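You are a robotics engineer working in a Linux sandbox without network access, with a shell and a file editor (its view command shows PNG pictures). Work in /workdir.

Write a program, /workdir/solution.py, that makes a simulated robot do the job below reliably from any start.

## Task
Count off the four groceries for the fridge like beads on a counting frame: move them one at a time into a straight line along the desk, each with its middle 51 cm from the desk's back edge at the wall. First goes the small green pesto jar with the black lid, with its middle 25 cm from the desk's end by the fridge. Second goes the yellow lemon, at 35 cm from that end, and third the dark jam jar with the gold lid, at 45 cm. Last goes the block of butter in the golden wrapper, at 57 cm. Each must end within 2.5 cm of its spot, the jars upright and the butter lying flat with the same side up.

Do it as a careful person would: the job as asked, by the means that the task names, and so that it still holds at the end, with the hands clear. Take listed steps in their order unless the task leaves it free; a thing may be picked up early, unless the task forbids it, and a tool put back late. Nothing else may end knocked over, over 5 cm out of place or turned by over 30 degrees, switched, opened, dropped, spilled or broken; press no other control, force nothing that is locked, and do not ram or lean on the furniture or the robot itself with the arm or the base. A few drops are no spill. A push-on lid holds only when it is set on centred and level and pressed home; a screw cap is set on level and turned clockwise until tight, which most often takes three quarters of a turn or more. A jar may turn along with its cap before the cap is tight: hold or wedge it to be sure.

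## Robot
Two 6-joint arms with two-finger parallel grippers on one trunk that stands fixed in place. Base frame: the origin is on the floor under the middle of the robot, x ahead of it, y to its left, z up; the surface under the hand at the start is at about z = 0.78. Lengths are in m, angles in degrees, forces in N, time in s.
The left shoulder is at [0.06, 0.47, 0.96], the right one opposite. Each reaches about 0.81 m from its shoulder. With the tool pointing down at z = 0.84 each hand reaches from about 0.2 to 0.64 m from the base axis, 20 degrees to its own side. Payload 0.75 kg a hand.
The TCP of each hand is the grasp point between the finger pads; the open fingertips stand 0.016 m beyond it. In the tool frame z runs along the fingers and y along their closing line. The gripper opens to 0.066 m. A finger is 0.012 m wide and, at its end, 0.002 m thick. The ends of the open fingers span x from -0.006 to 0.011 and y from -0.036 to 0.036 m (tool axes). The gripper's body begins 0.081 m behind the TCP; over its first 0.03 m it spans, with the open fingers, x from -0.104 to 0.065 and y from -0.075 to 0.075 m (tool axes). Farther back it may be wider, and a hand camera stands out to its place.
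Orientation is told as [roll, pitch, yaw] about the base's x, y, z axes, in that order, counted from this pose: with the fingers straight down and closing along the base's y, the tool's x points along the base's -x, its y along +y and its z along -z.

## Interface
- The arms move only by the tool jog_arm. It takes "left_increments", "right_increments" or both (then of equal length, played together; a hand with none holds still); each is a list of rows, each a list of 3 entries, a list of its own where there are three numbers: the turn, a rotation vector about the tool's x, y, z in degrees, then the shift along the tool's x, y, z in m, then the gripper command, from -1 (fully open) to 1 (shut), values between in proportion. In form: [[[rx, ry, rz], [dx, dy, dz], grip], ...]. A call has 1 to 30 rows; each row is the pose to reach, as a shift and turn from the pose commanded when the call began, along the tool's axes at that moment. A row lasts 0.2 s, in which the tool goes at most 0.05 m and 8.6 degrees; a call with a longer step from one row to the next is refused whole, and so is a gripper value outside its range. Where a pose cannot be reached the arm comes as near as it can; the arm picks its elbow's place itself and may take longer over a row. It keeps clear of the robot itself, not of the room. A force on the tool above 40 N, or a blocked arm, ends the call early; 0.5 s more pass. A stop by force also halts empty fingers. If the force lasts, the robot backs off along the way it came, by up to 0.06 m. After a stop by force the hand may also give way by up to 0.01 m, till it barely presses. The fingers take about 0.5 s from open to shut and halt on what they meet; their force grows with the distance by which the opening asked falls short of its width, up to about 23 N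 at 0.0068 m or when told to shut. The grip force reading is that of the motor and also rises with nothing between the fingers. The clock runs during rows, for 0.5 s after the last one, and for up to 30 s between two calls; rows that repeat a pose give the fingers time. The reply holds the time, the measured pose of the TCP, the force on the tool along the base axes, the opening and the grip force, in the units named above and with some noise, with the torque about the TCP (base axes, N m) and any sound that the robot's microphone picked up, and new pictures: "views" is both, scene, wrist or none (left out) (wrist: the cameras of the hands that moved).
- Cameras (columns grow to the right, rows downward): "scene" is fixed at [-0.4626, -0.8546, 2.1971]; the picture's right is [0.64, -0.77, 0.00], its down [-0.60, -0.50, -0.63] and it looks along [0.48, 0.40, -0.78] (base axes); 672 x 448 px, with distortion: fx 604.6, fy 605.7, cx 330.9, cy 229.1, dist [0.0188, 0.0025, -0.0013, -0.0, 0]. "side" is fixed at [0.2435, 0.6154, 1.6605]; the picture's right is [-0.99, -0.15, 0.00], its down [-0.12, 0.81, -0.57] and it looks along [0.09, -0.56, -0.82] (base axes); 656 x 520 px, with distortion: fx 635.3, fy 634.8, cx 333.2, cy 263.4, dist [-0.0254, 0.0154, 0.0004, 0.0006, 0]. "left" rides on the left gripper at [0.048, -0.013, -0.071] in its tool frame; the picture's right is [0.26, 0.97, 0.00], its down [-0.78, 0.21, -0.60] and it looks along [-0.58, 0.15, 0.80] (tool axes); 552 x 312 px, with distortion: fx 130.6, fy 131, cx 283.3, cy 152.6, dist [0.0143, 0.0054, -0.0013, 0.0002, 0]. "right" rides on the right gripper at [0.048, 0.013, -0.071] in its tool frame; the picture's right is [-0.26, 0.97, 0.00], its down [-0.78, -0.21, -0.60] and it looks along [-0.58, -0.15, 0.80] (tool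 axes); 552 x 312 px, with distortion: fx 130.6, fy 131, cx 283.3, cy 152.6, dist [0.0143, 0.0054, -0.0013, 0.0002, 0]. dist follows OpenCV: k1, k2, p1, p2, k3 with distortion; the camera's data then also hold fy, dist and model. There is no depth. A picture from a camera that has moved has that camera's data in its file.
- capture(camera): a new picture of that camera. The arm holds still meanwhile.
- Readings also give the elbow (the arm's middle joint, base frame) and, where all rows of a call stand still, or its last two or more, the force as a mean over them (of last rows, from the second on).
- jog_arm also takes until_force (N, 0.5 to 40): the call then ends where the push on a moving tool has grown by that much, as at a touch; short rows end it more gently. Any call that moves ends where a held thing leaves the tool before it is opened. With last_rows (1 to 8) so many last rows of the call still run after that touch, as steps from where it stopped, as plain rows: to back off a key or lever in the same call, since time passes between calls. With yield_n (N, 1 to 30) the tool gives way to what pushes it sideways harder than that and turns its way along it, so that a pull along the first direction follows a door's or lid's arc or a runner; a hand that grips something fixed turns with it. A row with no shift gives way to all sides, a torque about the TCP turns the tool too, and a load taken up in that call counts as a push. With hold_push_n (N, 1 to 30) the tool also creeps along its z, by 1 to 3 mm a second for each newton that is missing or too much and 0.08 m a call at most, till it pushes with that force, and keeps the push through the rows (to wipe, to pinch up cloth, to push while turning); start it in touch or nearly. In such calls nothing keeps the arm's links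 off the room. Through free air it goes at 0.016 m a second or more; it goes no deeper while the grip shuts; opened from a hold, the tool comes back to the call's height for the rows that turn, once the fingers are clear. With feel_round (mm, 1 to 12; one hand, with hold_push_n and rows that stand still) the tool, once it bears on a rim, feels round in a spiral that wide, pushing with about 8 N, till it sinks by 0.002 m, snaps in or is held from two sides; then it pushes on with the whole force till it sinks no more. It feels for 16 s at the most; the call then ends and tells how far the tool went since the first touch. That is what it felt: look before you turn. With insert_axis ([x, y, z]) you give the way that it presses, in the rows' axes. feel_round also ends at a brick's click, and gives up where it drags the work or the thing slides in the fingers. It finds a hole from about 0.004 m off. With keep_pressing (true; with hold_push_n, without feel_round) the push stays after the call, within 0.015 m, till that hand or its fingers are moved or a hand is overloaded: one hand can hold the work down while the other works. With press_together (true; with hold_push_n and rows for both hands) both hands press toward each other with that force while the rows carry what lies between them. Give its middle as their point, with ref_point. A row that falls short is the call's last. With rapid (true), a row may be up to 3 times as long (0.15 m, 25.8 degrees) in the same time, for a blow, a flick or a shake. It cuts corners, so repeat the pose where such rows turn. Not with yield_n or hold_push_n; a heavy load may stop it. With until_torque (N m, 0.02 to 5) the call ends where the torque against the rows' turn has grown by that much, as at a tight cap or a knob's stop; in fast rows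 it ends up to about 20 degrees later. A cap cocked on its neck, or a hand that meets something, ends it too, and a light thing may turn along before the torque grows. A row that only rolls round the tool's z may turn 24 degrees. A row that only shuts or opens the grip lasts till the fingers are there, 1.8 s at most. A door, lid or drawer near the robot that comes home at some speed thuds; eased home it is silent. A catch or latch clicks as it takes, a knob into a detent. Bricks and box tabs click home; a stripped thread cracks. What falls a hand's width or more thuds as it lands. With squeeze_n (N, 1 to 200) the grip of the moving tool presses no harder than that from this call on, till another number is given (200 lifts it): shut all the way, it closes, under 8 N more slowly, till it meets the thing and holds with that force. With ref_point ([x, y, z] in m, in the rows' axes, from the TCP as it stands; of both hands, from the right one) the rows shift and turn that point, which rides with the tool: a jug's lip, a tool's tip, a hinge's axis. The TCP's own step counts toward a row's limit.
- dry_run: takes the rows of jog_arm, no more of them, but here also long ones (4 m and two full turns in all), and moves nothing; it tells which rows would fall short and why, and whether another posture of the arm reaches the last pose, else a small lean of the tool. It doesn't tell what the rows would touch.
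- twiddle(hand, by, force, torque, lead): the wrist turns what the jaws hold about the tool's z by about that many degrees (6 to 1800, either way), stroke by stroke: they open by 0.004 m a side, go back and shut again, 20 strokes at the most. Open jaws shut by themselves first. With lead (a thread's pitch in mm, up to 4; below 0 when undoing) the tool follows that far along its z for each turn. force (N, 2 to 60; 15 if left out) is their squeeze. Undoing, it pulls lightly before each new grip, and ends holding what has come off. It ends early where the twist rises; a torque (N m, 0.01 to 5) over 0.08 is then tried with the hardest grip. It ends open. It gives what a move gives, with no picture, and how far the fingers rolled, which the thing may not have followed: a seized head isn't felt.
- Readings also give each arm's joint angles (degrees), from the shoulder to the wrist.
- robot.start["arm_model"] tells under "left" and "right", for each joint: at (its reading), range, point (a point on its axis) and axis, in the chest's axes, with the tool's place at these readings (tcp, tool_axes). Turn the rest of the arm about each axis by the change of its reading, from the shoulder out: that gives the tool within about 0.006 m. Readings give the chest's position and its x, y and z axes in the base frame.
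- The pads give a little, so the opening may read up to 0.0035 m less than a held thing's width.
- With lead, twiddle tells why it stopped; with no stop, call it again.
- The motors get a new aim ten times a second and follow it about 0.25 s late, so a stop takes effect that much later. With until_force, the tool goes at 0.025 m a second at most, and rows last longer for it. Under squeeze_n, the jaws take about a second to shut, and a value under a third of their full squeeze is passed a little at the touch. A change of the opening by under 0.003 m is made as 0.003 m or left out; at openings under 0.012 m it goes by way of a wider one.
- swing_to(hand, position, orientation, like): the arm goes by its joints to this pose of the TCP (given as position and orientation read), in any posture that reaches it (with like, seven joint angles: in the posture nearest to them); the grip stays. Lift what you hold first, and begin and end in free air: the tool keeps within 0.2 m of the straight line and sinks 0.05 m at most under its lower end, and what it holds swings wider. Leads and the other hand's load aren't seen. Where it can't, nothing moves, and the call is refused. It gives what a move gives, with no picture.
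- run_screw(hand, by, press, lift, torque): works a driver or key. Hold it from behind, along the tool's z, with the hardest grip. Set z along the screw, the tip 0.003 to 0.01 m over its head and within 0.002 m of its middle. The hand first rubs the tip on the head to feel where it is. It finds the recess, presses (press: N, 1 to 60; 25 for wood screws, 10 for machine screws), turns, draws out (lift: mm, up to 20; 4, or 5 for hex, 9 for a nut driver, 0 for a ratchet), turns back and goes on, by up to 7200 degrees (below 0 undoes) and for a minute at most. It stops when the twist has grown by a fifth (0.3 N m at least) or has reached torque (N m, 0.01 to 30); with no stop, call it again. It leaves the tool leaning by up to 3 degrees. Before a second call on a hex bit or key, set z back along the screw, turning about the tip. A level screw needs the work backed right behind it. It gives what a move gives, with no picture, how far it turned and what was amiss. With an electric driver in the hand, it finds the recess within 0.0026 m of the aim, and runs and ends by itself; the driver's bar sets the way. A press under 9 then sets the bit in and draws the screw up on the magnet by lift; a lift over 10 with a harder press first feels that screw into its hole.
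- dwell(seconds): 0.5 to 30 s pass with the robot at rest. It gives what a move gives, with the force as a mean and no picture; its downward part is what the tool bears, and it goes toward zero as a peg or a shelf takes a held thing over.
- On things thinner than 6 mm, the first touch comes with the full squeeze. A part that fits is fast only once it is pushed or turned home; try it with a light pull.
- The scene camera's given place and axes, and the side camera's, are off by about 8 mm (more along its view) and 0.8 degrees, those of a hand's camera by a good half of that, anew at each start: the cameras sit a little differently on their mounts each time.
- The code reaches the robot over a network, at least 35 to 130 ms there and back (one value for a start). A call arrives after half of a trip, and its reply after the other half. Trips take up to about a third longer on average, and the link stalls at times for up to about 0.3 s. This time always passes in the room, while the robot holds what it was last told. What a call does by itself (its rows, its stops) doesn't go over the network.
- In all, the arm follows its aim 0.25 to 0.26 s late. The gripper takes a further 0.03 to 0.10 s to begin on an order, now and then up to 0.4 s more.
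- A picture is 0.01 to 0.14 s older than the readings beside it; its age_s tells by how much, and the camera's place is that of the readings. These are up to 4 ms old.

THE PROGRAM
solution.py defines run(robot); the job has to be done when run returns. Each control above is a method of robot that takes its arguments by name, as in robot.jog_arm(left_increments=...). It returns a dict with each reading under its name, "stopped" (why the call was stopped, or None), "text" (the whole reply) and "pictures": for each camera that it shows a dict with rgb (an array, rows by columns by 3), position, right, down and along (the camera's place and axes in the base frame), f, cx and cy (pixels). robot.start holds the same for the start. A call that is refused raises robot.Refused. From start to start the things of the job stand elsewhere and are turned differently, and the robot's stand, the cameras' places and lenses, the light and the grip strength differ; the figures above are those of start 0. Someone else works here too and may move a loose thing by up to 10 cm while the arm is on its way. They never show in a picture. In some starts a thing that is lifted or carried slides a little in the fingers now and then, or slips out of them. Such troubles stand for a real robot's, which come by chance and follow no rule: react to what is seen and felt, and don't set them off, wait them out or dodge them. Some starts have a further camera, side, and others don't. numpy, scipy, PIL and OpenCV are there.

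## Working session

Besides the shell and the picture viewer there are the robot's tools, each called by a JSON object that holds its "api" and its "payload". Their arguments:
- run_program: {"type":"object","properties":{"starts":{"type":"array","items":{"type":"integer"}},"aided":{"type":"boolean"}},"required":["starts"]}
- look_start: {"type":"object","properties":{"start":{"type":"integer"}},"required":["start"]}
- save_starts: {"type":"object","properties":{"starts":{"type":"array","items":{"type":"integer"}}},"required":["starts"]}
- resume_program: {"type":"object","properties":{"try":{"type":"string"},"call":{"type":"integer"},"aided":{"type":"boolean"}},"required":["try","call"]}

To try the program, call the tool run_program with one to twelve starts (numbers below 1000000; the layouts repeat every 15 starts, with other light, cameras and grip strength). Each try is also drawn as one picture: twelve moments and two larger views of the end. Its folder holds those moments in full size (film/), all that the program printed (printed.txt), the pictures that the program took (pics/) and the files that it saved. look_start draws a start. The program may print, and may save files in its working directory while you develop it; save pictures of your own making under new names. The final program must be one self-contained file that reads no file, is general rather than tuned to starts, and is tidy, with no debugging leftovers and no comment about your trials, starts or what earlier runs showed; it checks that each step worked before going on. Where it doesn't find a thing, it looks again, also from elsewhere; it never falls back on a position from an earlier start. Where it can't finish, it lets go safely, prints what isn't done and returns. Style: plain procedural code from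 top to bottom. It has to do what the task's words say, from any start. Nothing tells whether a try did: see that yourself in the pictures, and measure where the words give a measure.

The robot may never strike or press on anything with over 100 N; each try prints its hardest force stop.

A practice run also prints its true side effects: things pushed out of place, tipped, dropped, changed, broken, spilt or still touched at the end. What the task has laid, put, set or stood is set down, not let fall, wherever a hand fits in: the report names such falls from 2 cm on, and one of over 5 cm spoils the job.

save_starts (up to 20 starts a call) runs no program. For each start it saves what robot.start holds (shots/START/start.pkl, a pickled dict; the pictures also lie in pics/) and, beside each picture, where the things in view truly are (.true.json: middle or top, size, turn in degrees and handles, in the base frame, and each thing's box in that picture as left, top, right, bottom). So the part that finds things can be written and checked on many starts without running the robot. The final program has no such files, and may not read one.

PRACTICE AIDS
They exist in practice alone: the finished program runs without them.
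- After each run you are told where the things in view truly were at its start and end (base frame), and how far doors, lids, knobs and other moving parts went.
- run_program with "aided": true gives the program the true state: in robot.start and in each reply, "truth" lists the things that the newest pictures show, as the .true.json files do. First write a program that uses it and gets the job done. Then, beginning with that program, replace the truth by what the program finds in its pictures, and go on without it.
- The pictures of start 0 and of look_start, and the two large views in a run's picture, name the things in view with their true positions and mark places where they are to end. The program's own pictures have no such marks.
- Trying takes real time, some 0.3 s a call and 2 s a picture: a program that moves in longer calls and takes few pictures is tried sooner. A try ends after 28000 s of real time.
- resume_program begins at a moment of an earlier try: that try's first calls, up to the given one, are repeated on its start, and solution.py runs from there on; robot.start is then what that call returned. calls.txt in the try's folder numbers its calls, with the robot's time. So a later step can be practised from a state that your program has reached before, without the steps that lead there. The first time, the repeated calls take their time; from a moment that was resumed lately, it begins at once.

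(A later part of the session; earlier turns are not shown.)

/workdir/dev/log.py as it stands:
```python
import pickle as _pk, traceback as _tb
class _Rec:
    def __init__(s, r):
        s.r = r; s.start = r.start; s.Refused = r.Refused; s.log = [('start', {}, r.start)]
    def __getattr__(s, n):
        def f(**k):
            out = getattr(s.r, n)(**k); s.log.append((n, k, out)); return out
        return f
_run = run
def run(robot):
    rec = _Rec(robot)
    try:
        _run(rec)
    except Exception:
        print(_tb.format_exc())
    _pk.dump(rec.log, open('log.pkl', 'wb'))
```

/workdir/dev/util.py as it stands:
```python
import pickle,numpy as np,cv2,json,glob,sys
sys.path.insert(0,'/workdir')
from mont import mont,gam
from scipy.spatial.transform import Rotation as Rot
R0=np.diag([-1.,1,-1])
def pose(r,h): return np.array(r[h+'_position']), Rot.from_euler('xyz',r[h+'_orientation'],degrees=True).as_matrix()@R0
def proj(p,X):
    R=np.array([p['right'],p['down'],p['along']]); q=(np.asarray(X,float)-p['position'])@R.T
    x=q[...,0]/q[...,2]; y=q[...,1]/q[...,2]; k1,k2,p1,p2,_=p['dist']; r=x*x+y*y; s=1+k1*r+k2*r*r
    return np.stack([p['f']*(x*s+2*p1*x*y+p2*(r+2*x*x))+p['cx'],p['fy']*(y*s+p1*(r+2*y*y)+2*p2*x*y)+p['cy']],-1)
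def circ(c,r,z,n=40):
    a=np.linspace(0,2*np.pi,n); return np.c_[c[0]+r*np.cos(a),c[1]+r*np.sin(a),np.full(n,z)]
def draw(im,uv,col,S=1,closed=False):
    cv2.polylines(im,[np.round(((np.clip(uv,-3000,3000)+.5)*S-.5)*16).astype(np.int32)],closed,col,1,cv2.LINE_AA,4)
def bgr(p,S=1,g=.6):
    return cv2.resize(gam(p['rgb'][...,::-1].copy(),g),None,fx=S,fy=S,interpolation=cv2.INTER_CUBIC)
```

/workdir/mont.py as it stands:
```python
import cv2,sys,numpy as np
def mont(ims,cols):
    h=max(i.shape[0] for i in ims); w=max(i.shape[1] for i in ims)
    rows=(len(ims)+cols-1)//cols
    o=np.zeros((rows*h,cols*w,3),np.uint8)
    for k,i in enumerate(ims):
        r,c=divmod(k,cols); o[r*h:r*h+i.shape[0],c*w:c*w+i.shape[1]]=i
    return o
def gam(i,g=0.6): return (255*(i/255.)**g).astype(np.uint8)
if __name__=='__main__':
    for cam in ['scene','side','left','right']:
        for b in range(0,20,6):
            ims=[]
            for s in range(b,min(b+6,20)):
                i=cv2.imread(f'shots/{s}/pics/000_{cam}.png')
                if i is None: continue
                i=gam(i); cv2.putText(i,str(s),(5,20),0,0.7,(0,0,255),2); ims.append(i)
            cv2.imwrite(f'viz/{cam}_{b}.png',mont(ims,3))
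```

View /workdir/viz/a.png

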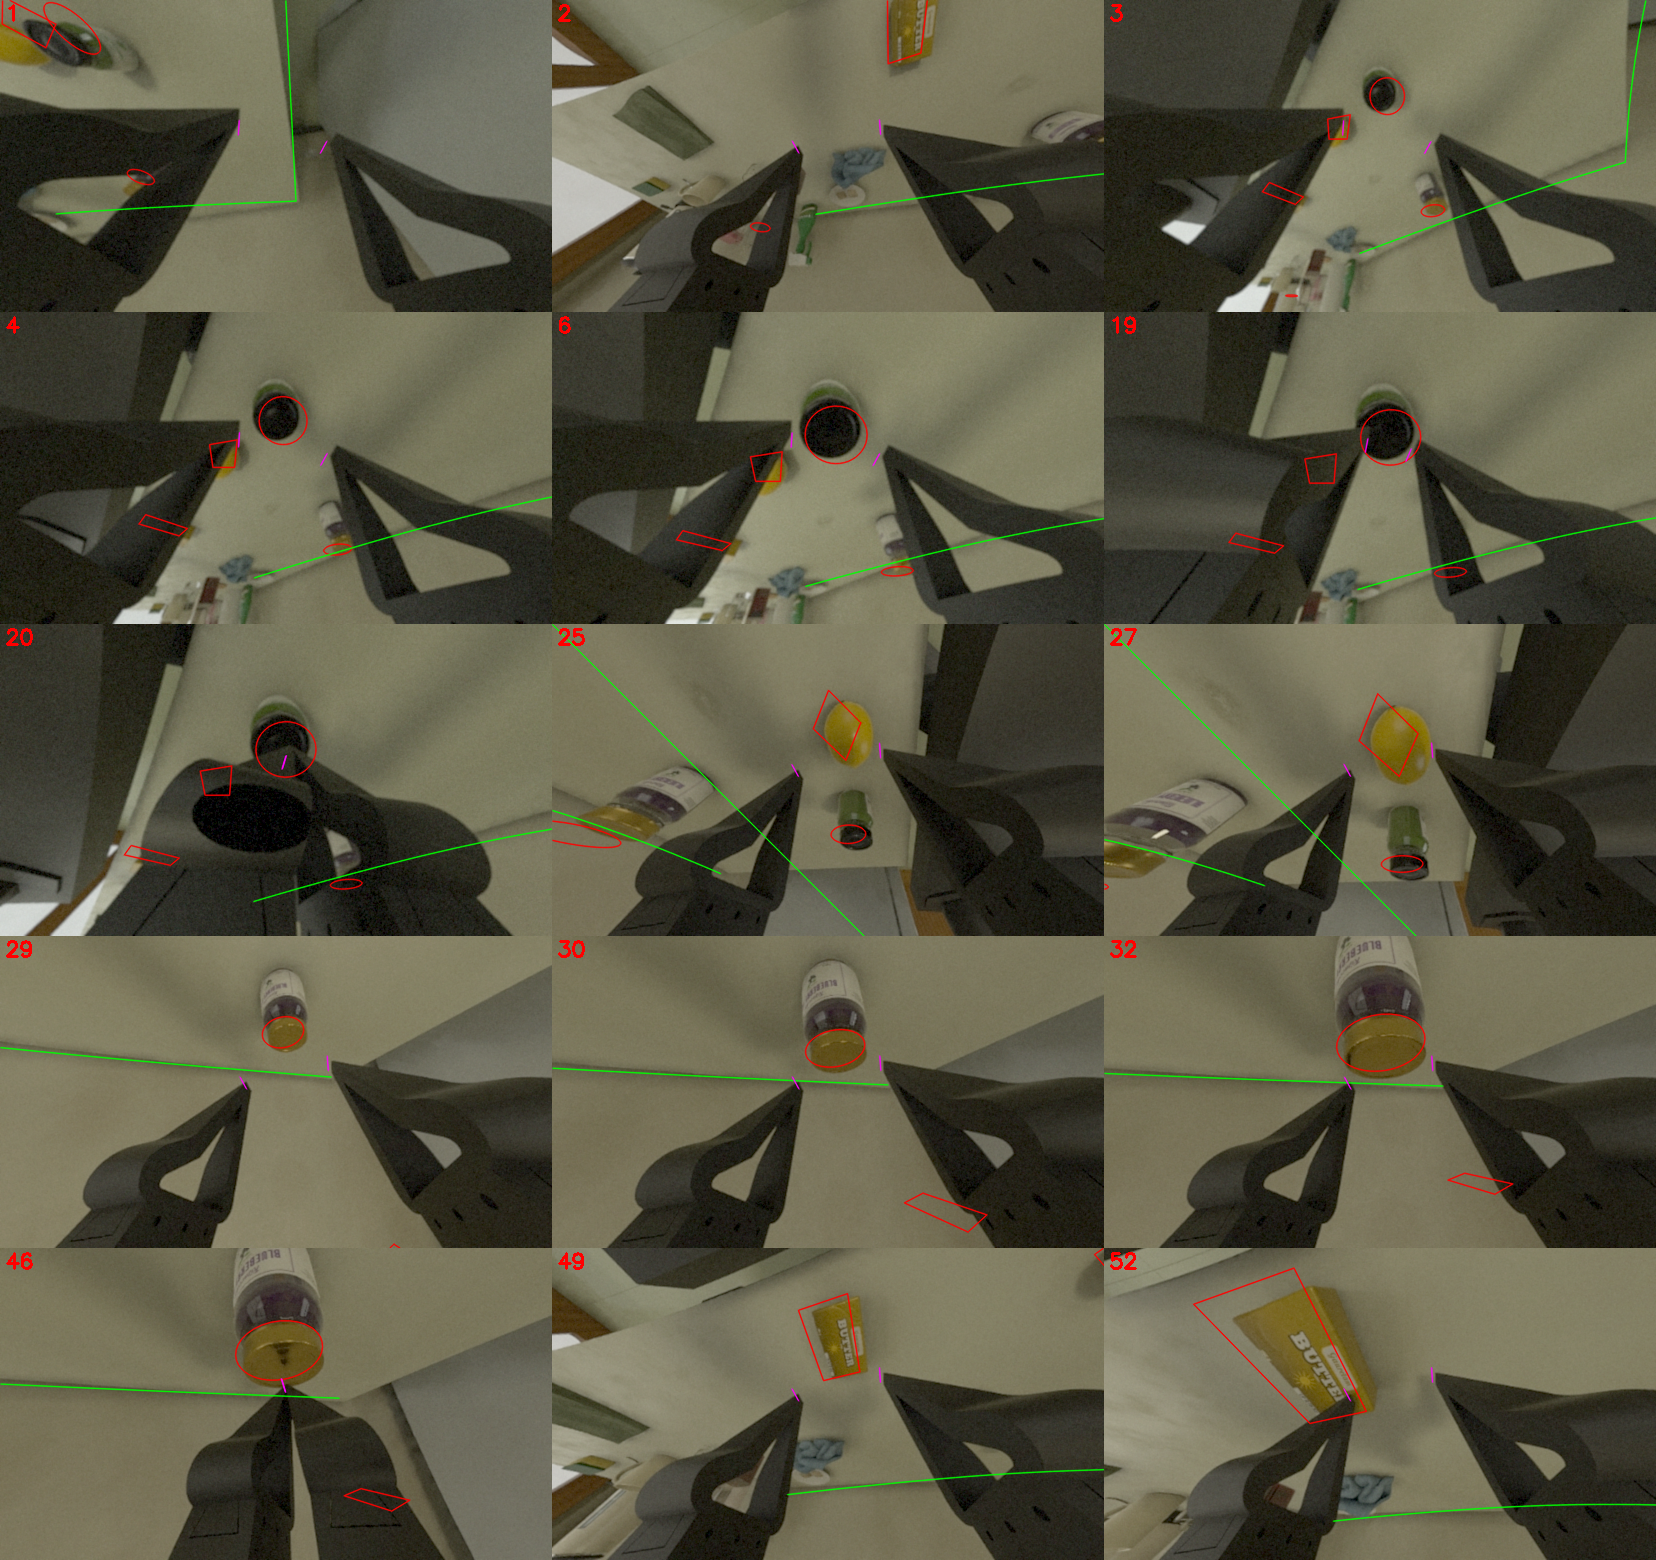

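```bash
cd /workdir/dev; cat > v2.py <<'E'
from util import *
ims=[]
for s,c in [(0,'scene'),(1,'scene'),(3,'scene'),(7,'scene'),(10,'scene'),(11,'scene'),(2,'side'),(5,'side'),(13,'side'),(16,'side'),(18,'side'),(14,'scene')]:
    p=pickle.load(open(f'../shots/{s}/start.pkl','rb'))['pictures'][c]
    T={t['name']:t for t in json.load(open(f'../shots/{s}/pics/000_{c}.true.json'))['things']}
    for n in ['green pesto jar','lemon','blueberry jam jar','butter pack']:
        if n not in T: ims.append(np.zeros((200,200,3),np.uint8)); continue
        b=T[n]['box']; u=(b[0]+b[2])/2; v=(b[1]+b[3])/2
        d=np.linalg.norm(np.array(T[n]['centre'])-p['position']); w=int(.16*p['f']/d)
        im=cv2.getRectSubPix(bgr(p),(w,w),(u,v-3)); ims.append(cv2.resize(im,(200,200),interpolation=cv2.INTER_CUBIC))
cv2.imwrite('../viz/a.png',mont(ims,8))
E
python3 v2.py
```

```text
Traceback (most recent call last):
  File "/workdir/dev/v2.py", line 8, in <module>
    b=T[n]['box']; u=(b[0]+b[2])/2; v=(b[1]+b[3])/2
      ~~~~^^^^^^^
KeyError: 'box'
```

View /workdir/viz/a.png

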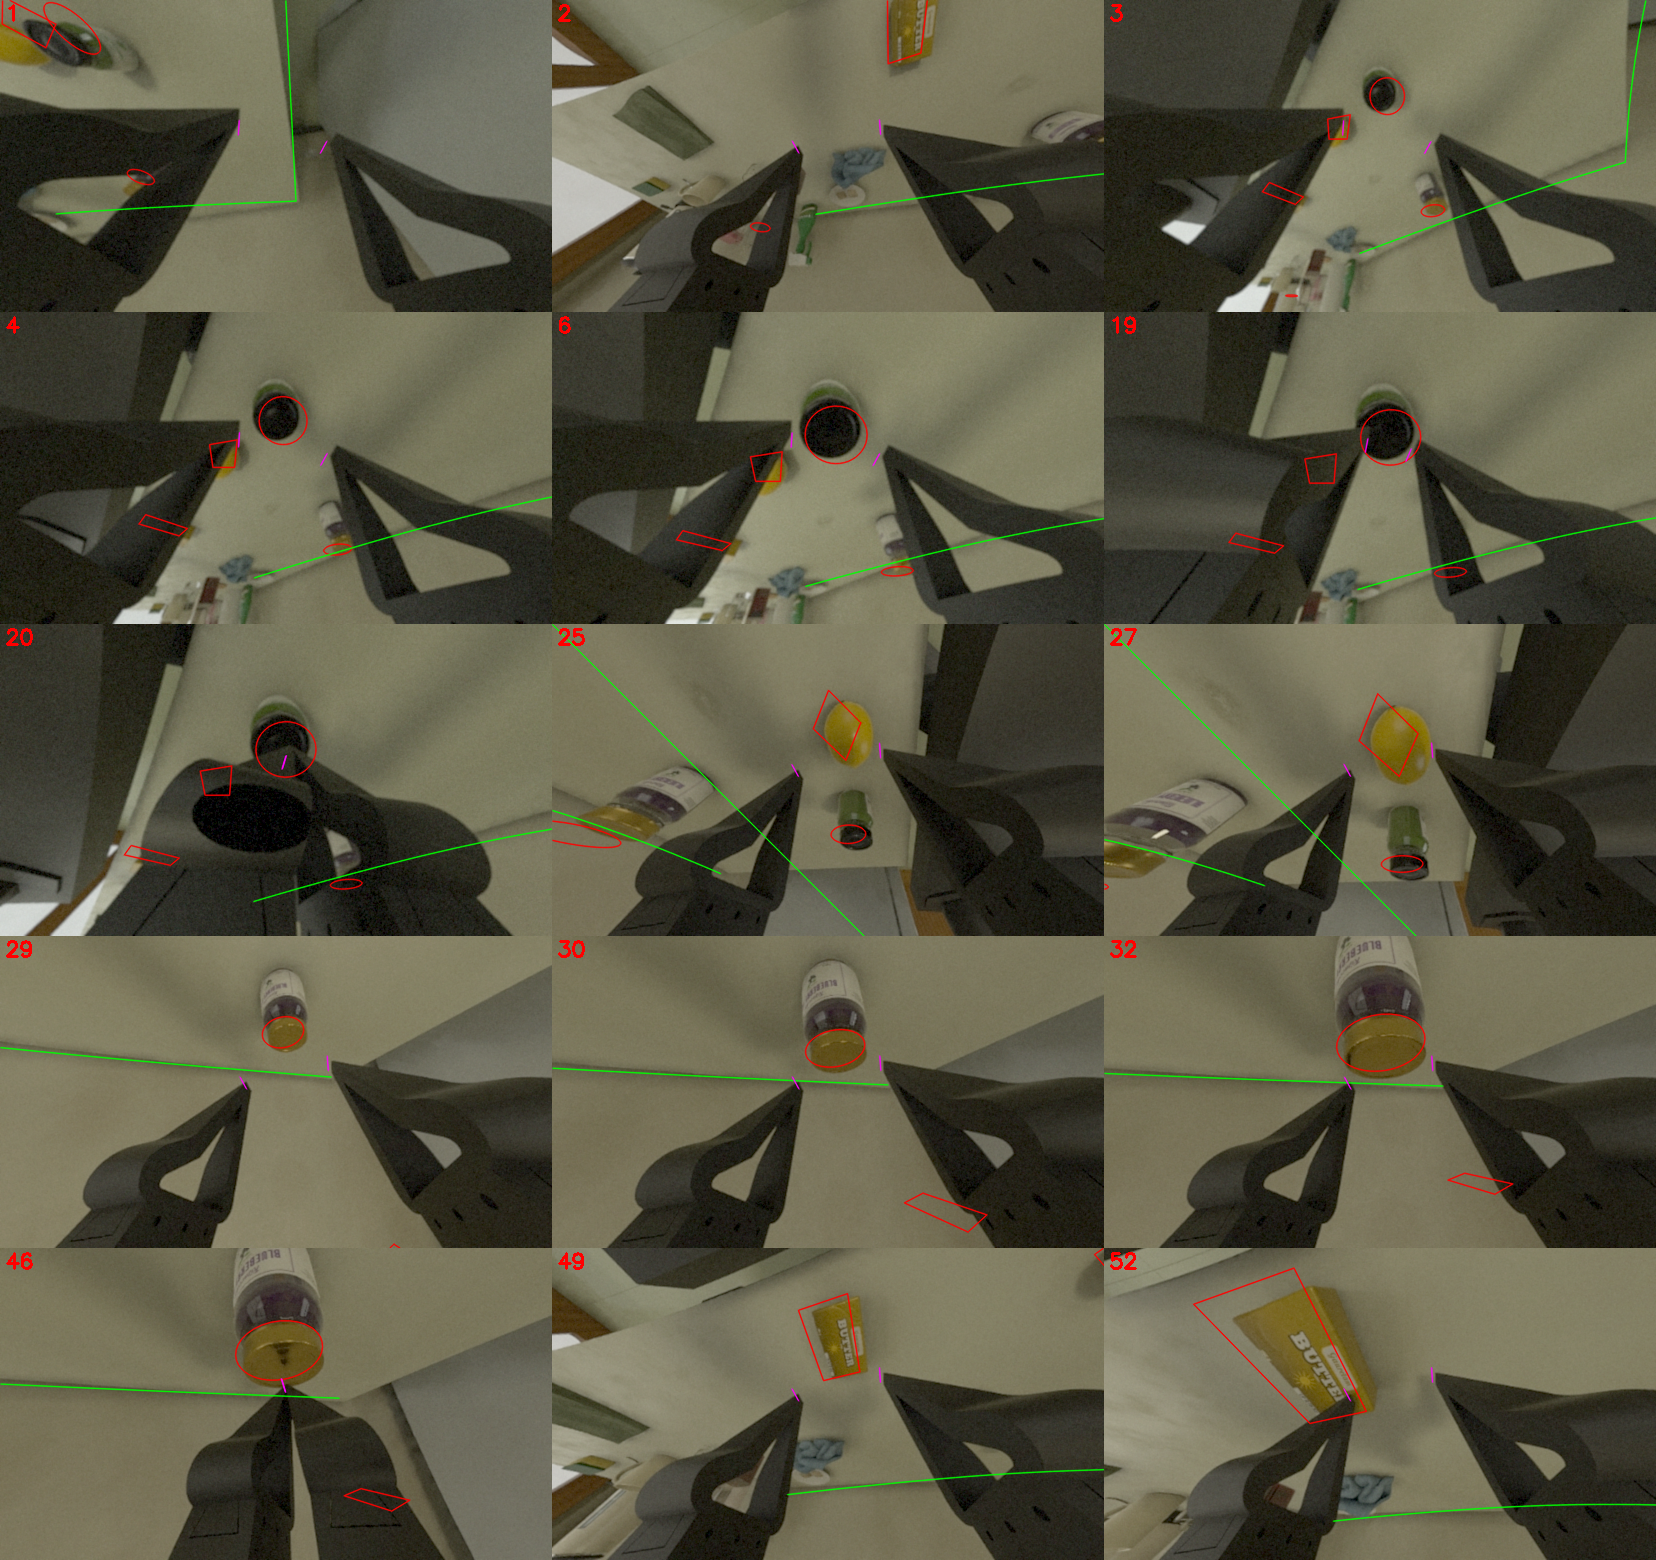

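{"api": "save_starts", "payload": {"starts": [20,21,22,23,24,25,26,27,28,29,30,31,32,33,34,35,36,37,38,39]}}

```text
shots/20: start.pkl, pics/000_scene.true.json, pics/000_right.true.json, pics/000_left.true.json, pics/000_side.true.json
shots/21: start.pkl, pics/000_scene.true.json, pics/000_right.true.json, pics/000_left.true.json, pics/000_side.true.json
shots/22: start.pkl, pics/000_scene.true.json, pics/000_right.true.json, pics/000_left.true.json, pics/000_side.true.json
shots/23: start.pkl, pics/000_scene.true.json, pics/000_right.true.json, pics/000_left.true.json, pics/000_side.true.json
shots/24: start.pkl, pics/000_scene.true.json, pics/000_right.true.json, pics/000_left.true.json, pics/000_side.true.json
shots/25: start.pkl, pics/000_scene.true.json, pics/000_right.true.json, pics/000_left.true.json, pics/000_side.true.json
shots/26: start.pkl, pics/000_scene.true.json, pics/000_right.true.json, pics/000_left.true.json, pics/000_side.true.json
shots/27: start.pkl, pics/000_scene.true.json, pics/000_right.true.json, pics/000_left.true.json, pics/000_side.true.json
shots/28: start.pkl, pics/000_scene.true.json, pics/000_right.true.json, pics/000_left.true.json, pics/000_side.true.json
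shots/29: start.pkl, pics/000_scene.true.json, pics/000_right.true.json, pics/000_left.true.json, pics/000_side.true.json
shots/30: start.pkl, pics/000_scene.true.json, pics/000_right.true.json, pics/000_left.true.json, pics/000_side.true.json
shots/31: start.pkl, pics/000_scene.true.json, pics/000_right.true.json, pics/000_left.true.json, pics/000_side.true.json
shots/32: start.pkl, pics/000_scene.true.json, pics/000_right.true.json, pics/000_left.true.json, pics/000_side.true.json
shots/33: start.pkl, pics/000_scene.true.json, pics/000_right.true.json, pics/000_left.true.json, pics/000_side.true.json
shots/34: start.pkl, pics/000_scene.true.json, pics/000_right.true.json, pics/000_left.true.json, pics/000_side.true.json
shots/35: start.pkl, pics/000_scene.true.json, pics/000_right.true.json, pics/000_left.true.json, pics/000_side.true.json
shots/36: start.pkl, pics/000_scene.true.json, pics/000_right.true.json, pics/000_left.true.json, pics/000_side.true.json
shots/37: start.pkl, pics/000_scene.true.json, pics/000_right.true.json, pics/000_left.true.json, pics/000_side.true.json
shots/38: start.pkl, pics/000_scene.true.json, pics/000_right.true.json, pics/000_left.true.json, pics/000_side.true.json
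shots/39: start.pkl, pics/000_scene.true.json, pics/000_right.true.json, pics/000_left.true.json, pics/000_side.true.json
```

```bash
cd /workdir/dev; sed -i "s/if n not in T:/if n not in T or 'box' not in T[n]:/" v2.py; python3 v2.py && echo ok
```

```text
ok
```

View /workdir/viz/a.png

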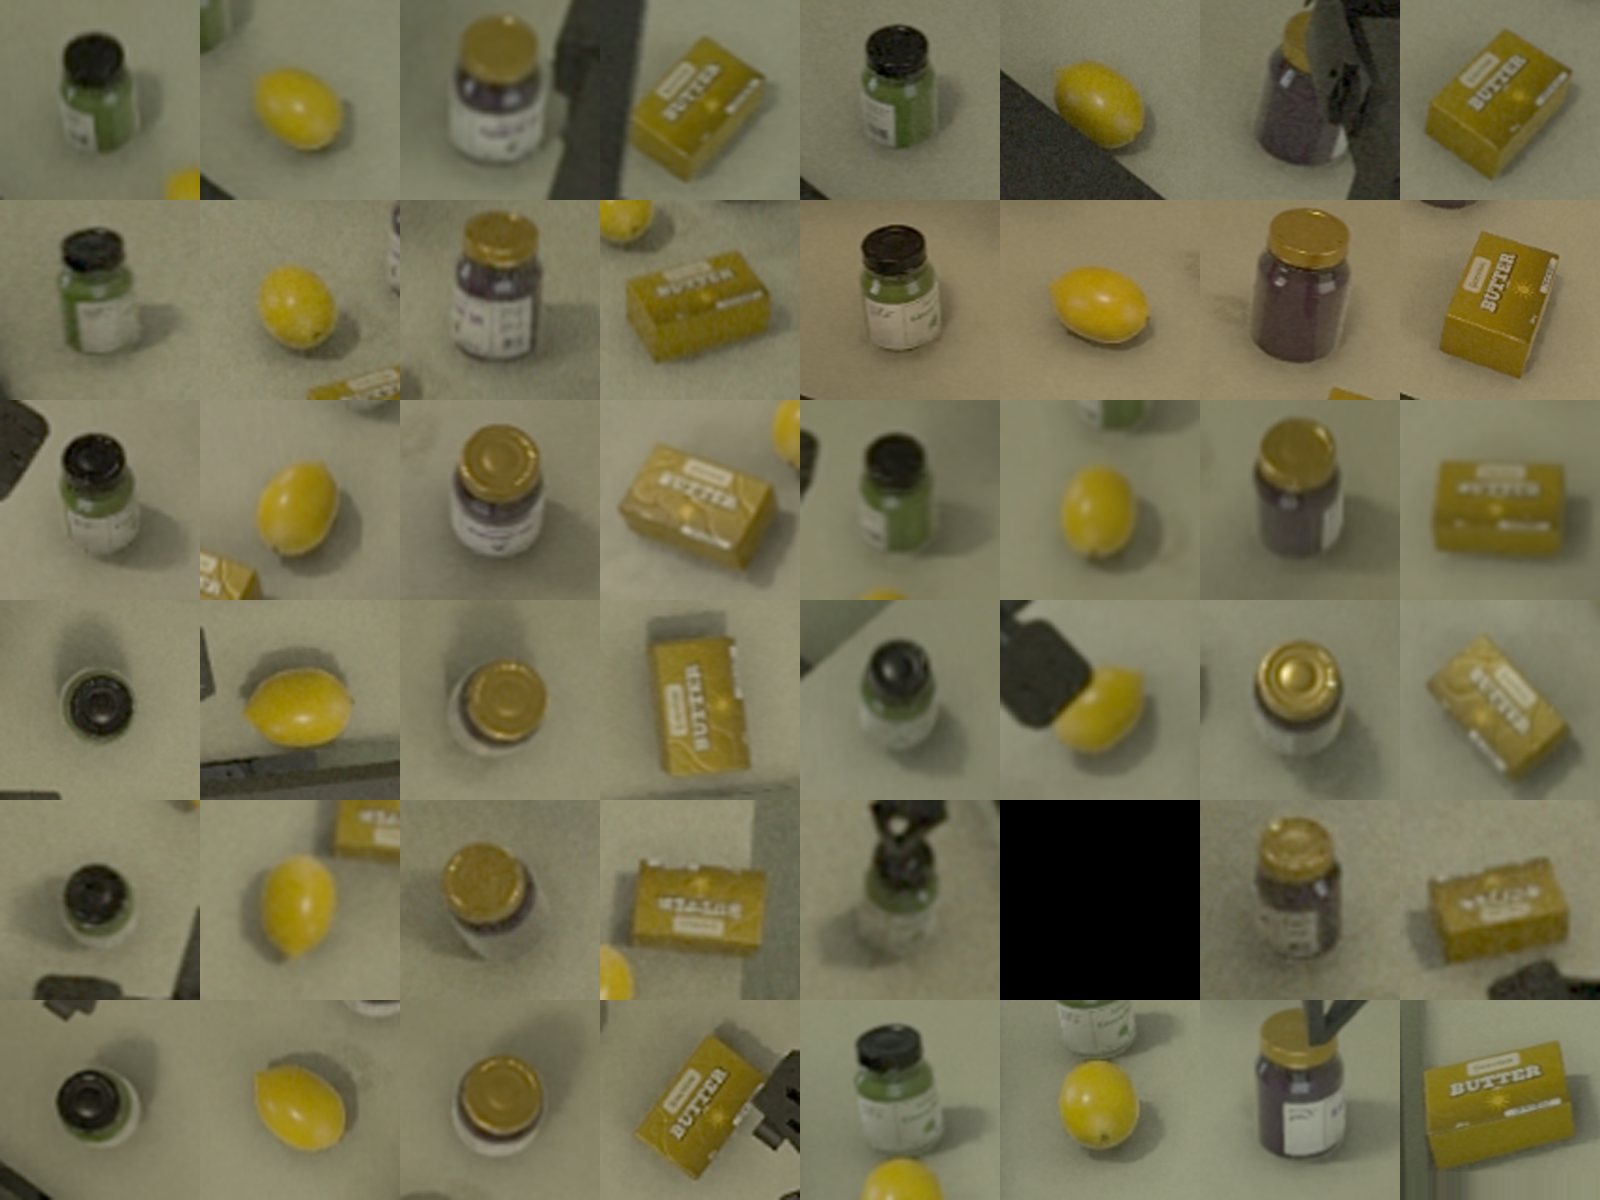

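```bash
cd /workdir/dev; cat >> util.py <<'E'
def shot(s):
    st=pickle.load(open(f'/workdir/shots/{s}/start.pkl','rb')); T={}
    for c in st['pictures']:
        for t in json.load(open(f'/workdir/shots/{s}/pics/000_{c}.true.json'))['things']: T.setdefault(t['name'],t)
    return st,T
def back(p,uv,z):
    K=np.array([[p['f'],0,p['cx']],[0,p['fy'],p['cy']],[0,0,1]])
    n=cv2.undistortPoints(np.array(uv,float).reshape(-1,1,2),K,np.array(p['dist'])).reshape(-1,2)
    d=np.c_[n,np.ones(len(n))]@np.array([p['right'],p['down'],p['along']])
    return p['position']+d*((z-p['position'][2])/d[:,2])[:,None]
E
cat > v3.py <<'E'
from util import *
ims=[]
for s,c in [(0,'scene'),(1,'scene'),(2,'scene'),(3,'scene'),(4,'scene'),(7,'scene'),(8,'scene'),(11,'scene'),(14,'scene'),(17,'scene'),(0,'side'),(2,'side'),(3,'side'),(4,'side'),(5,'side')]:
    st,T=shot(s); p=st['pictures'][c]; cx,cy,_=T['desk top fridge end']['top']
    X,Y=np.meshgrid(np.arange(.45,-.5,-.003)+cx,np.arange(.55,-.6,-.003)+cy,indexing='ij')
    uv=proj(p,np.stack([X,Y,np.full_like(X,.78)],-1)).astype(np.float32)
    im=cv2.remap(bgr(p),uv[...,0],uv[...,1],cv2.INTER_LINEAR)
    for dx in(.36,-.36): cv2.drawMarker(im,(int(.14/.003),int((.45-dx)/.003)),(0,0,255),0,12)
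    cv2.drawMarker(im,(250,int(.09/.003)),(0,0,255),0,12)
    cv2.putText(im,f'{s}{c}',(5,310),0,.5,(0,0,255),1); ims.append(im)
cv2.imwrite('../viz/a.png',mont(ims,5))
st,T=shot(2); p=st['pictures']['side']
print('fridge floor line',back(p,[[1448-1312,197],[1457-1312,365]],0.0).round(3), T['desk top fridge end']['top'])
st,T=shot(3); p=st['pictures']['side']
print('fridge floor line',back(p,[[488,697-520],[568,822-520]],0.0).round(3), T['desk top fridge end']['top'])
def tri(obs):
    A=np.zeros((3,3));b=np.zeros(3)
    for p,uv in obs:
        d=back(p,[uv],0)[0]-p['position']; d/=np.linalg.norm(d); M=np.eye(3)-np.outer(d,d); A+=M;b+=M@p['position']
    return np.linalg.solve(A,b).round(3)
print('platform corner',tri([(shot(0)[0]['pictures']['scene'],(415,362)),(shot(0)[0]['pictures']['side'],(450,30)),(shot(4)[0]['pictures']['side'],(1091-656,597-520)),(shot(11)[0]['pictures']['scene'],(1510-1344,824-448))]))
E
python3 v3.py
```

```text
fridge floor line [[0.841 0.605 0.   ]
 [0.233 0.625 0.   ]] [0.54, -0.09, 0.78]
fridge floor line [[0.156 0.848 0.   ]
 [0.874 0.853 0.   ]] [0.54, -0.04, 0.78]
platform corner [ 0.178 -0.591  0.831]
```

View /workdir/viz/a.png

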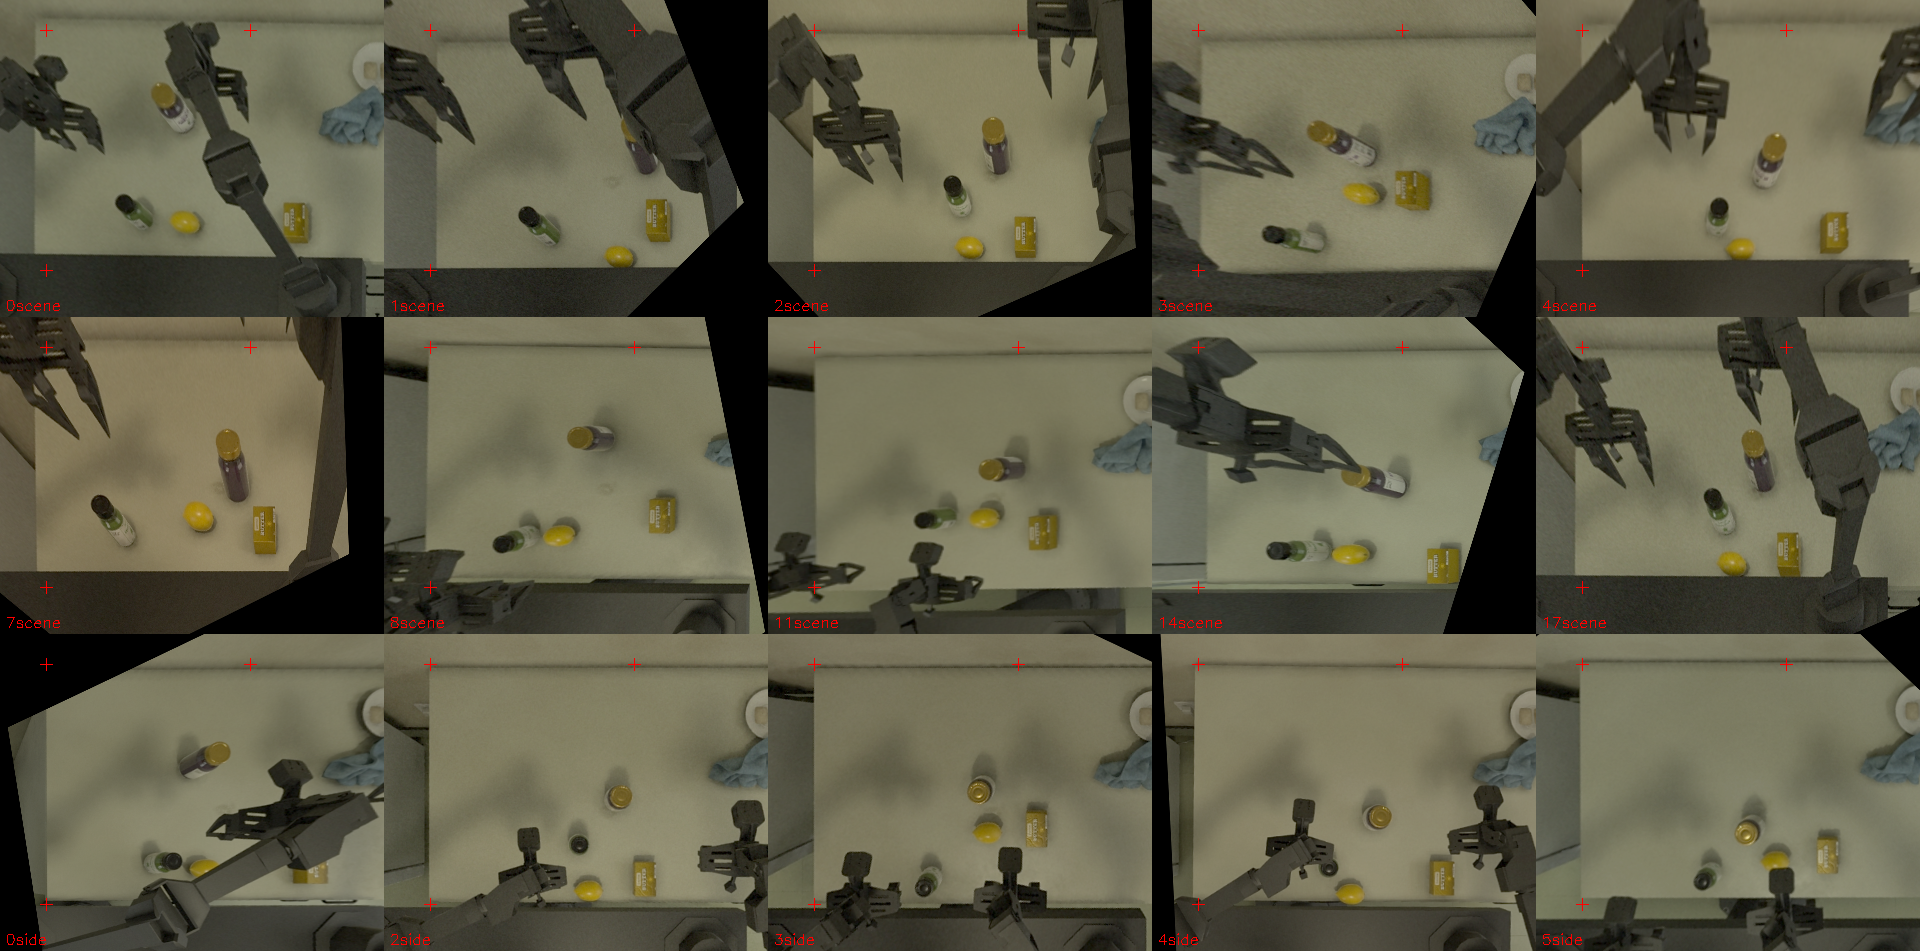

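```bash
cd /workdir; cat > dev/exp2.py <<'E'
import numpy as np
from scipy.spatial.transform import Rotation as Rot
R0=np.diag([-1.,1,-1])
SH={'left':np.array([.06,.47,.96]),'right':np.array([.06,-.47,.96])}
def pose(r,h): return np.array(r[h+'_position']), Rot.from_euler('xyz',r[h+'_orientation'],degrees=True).as_matrix()@R0
def ori(yaw,tilt): return Rot.from_euler('ZY',[yaw,-tilt],degrees=True).as_matrix()@R0
def run(robot):
    cmd={h:pose(robot.start,h) for h in SH}; grip={h:-1. for h in SH}; T={}
    def upd(r):
        T.update({t['name']:t for t in r.get('truth',[])})
    upd(robot.start)
    def go(h,p,R=None,g=None,step=.035,hold=1,**k):
        p0,Ra=cmd[h]; R=Ra if R is None else R; p=np.array(p,float)
        if g is not None: grip[h]=g
        d=Ra.T@(p-p0); w=Rot.from_matrix(Ra.T@R).as_rotvec(degrees=True)
        n=int(max(1,np.ceil(np.linalg.norm(d)/step),np.ceil(np.linalg.norm(w)/7)))
        rows=[[list(w*min(i,n)/n),list(d*min(i,n)/n),grip[h]] for i in range(1,n+1+hold)]
        r=robot.jog_arm(**{h+'_increments':rows},**k); cmd[h]=(p,R); upd(r)
        pm,Rm=pose(r,h)
        if r['stopped'] or np.linalg.norm(pm-p)>.025: print(h,'cmd',p.round(3),'err mm',((pm-p)*1e3).round(0),r['stopped'])
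        return r
    def fixed():
        for c in ('scene','side'):
            if c in robot.start['pictures']: upd(robot.capture(camera=c))
    PARK={'left':([.30,.42,1.10],ori(-10,0)),'right':([.30,-.60,1.10],ori(-20,0))}
    go('right',[.48,-.30,1.08],ori(20,10),views='wrist'); go('left',[.48,.18,1.08],ori(-30,10),views='wrist'); fixed()
    go('right',[.68,-.30,1.0],ori(15,45),views='wrist'); go('left',[.68,.28,1.0],ori(-15,45),views='wrist'); fixed()
    for h in SH: go(h,*PARK[h],views='wrist')
    fixed()
    cx,cy,_=T['desk top fridge end']['top']
    for name,top,gy in [('green pesto jar',.869,.16),('lemon',.837,.06),('blueberry jam jar',.886,-.04),('butter pack',.82,-.16)]:
        c=np.array(T[name]['centre']); g=np.array([cx-.15,cy+gy,c[2]])
        h=min(SH,key=lambda h:max(np.linalg.norm(c-SH[h]),np.linalg.norm(g-SH[h])))
        for d in [.12,.05,.024]:
            c=np.array(T[name]['centre']); v=c-SH[h]; yaw=np.degrees(np.arctan2(v[1],v[0]))
            if name=='lemon': yaw=90 if h=='right' else -90
            if name=='butter pack': yaw=0
            for tilt in range(0,60,5):
                R=ori(yaw,tilt)
                if np.linalg.norm(np.r_[c[:2],top+.02]-.2*R[:,2]-SH[h])<.57: break
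            go(h,np.r_[c[:2],top]-d*R[:,2],R,views='wrist')
        go(h,np.r_[c[:2],top+.03]-.1*R[:,2]); go(h,*PARK[h])
E
cat dev/exp2.py dev/log.py > solution.py
```

```text
(no output)
```

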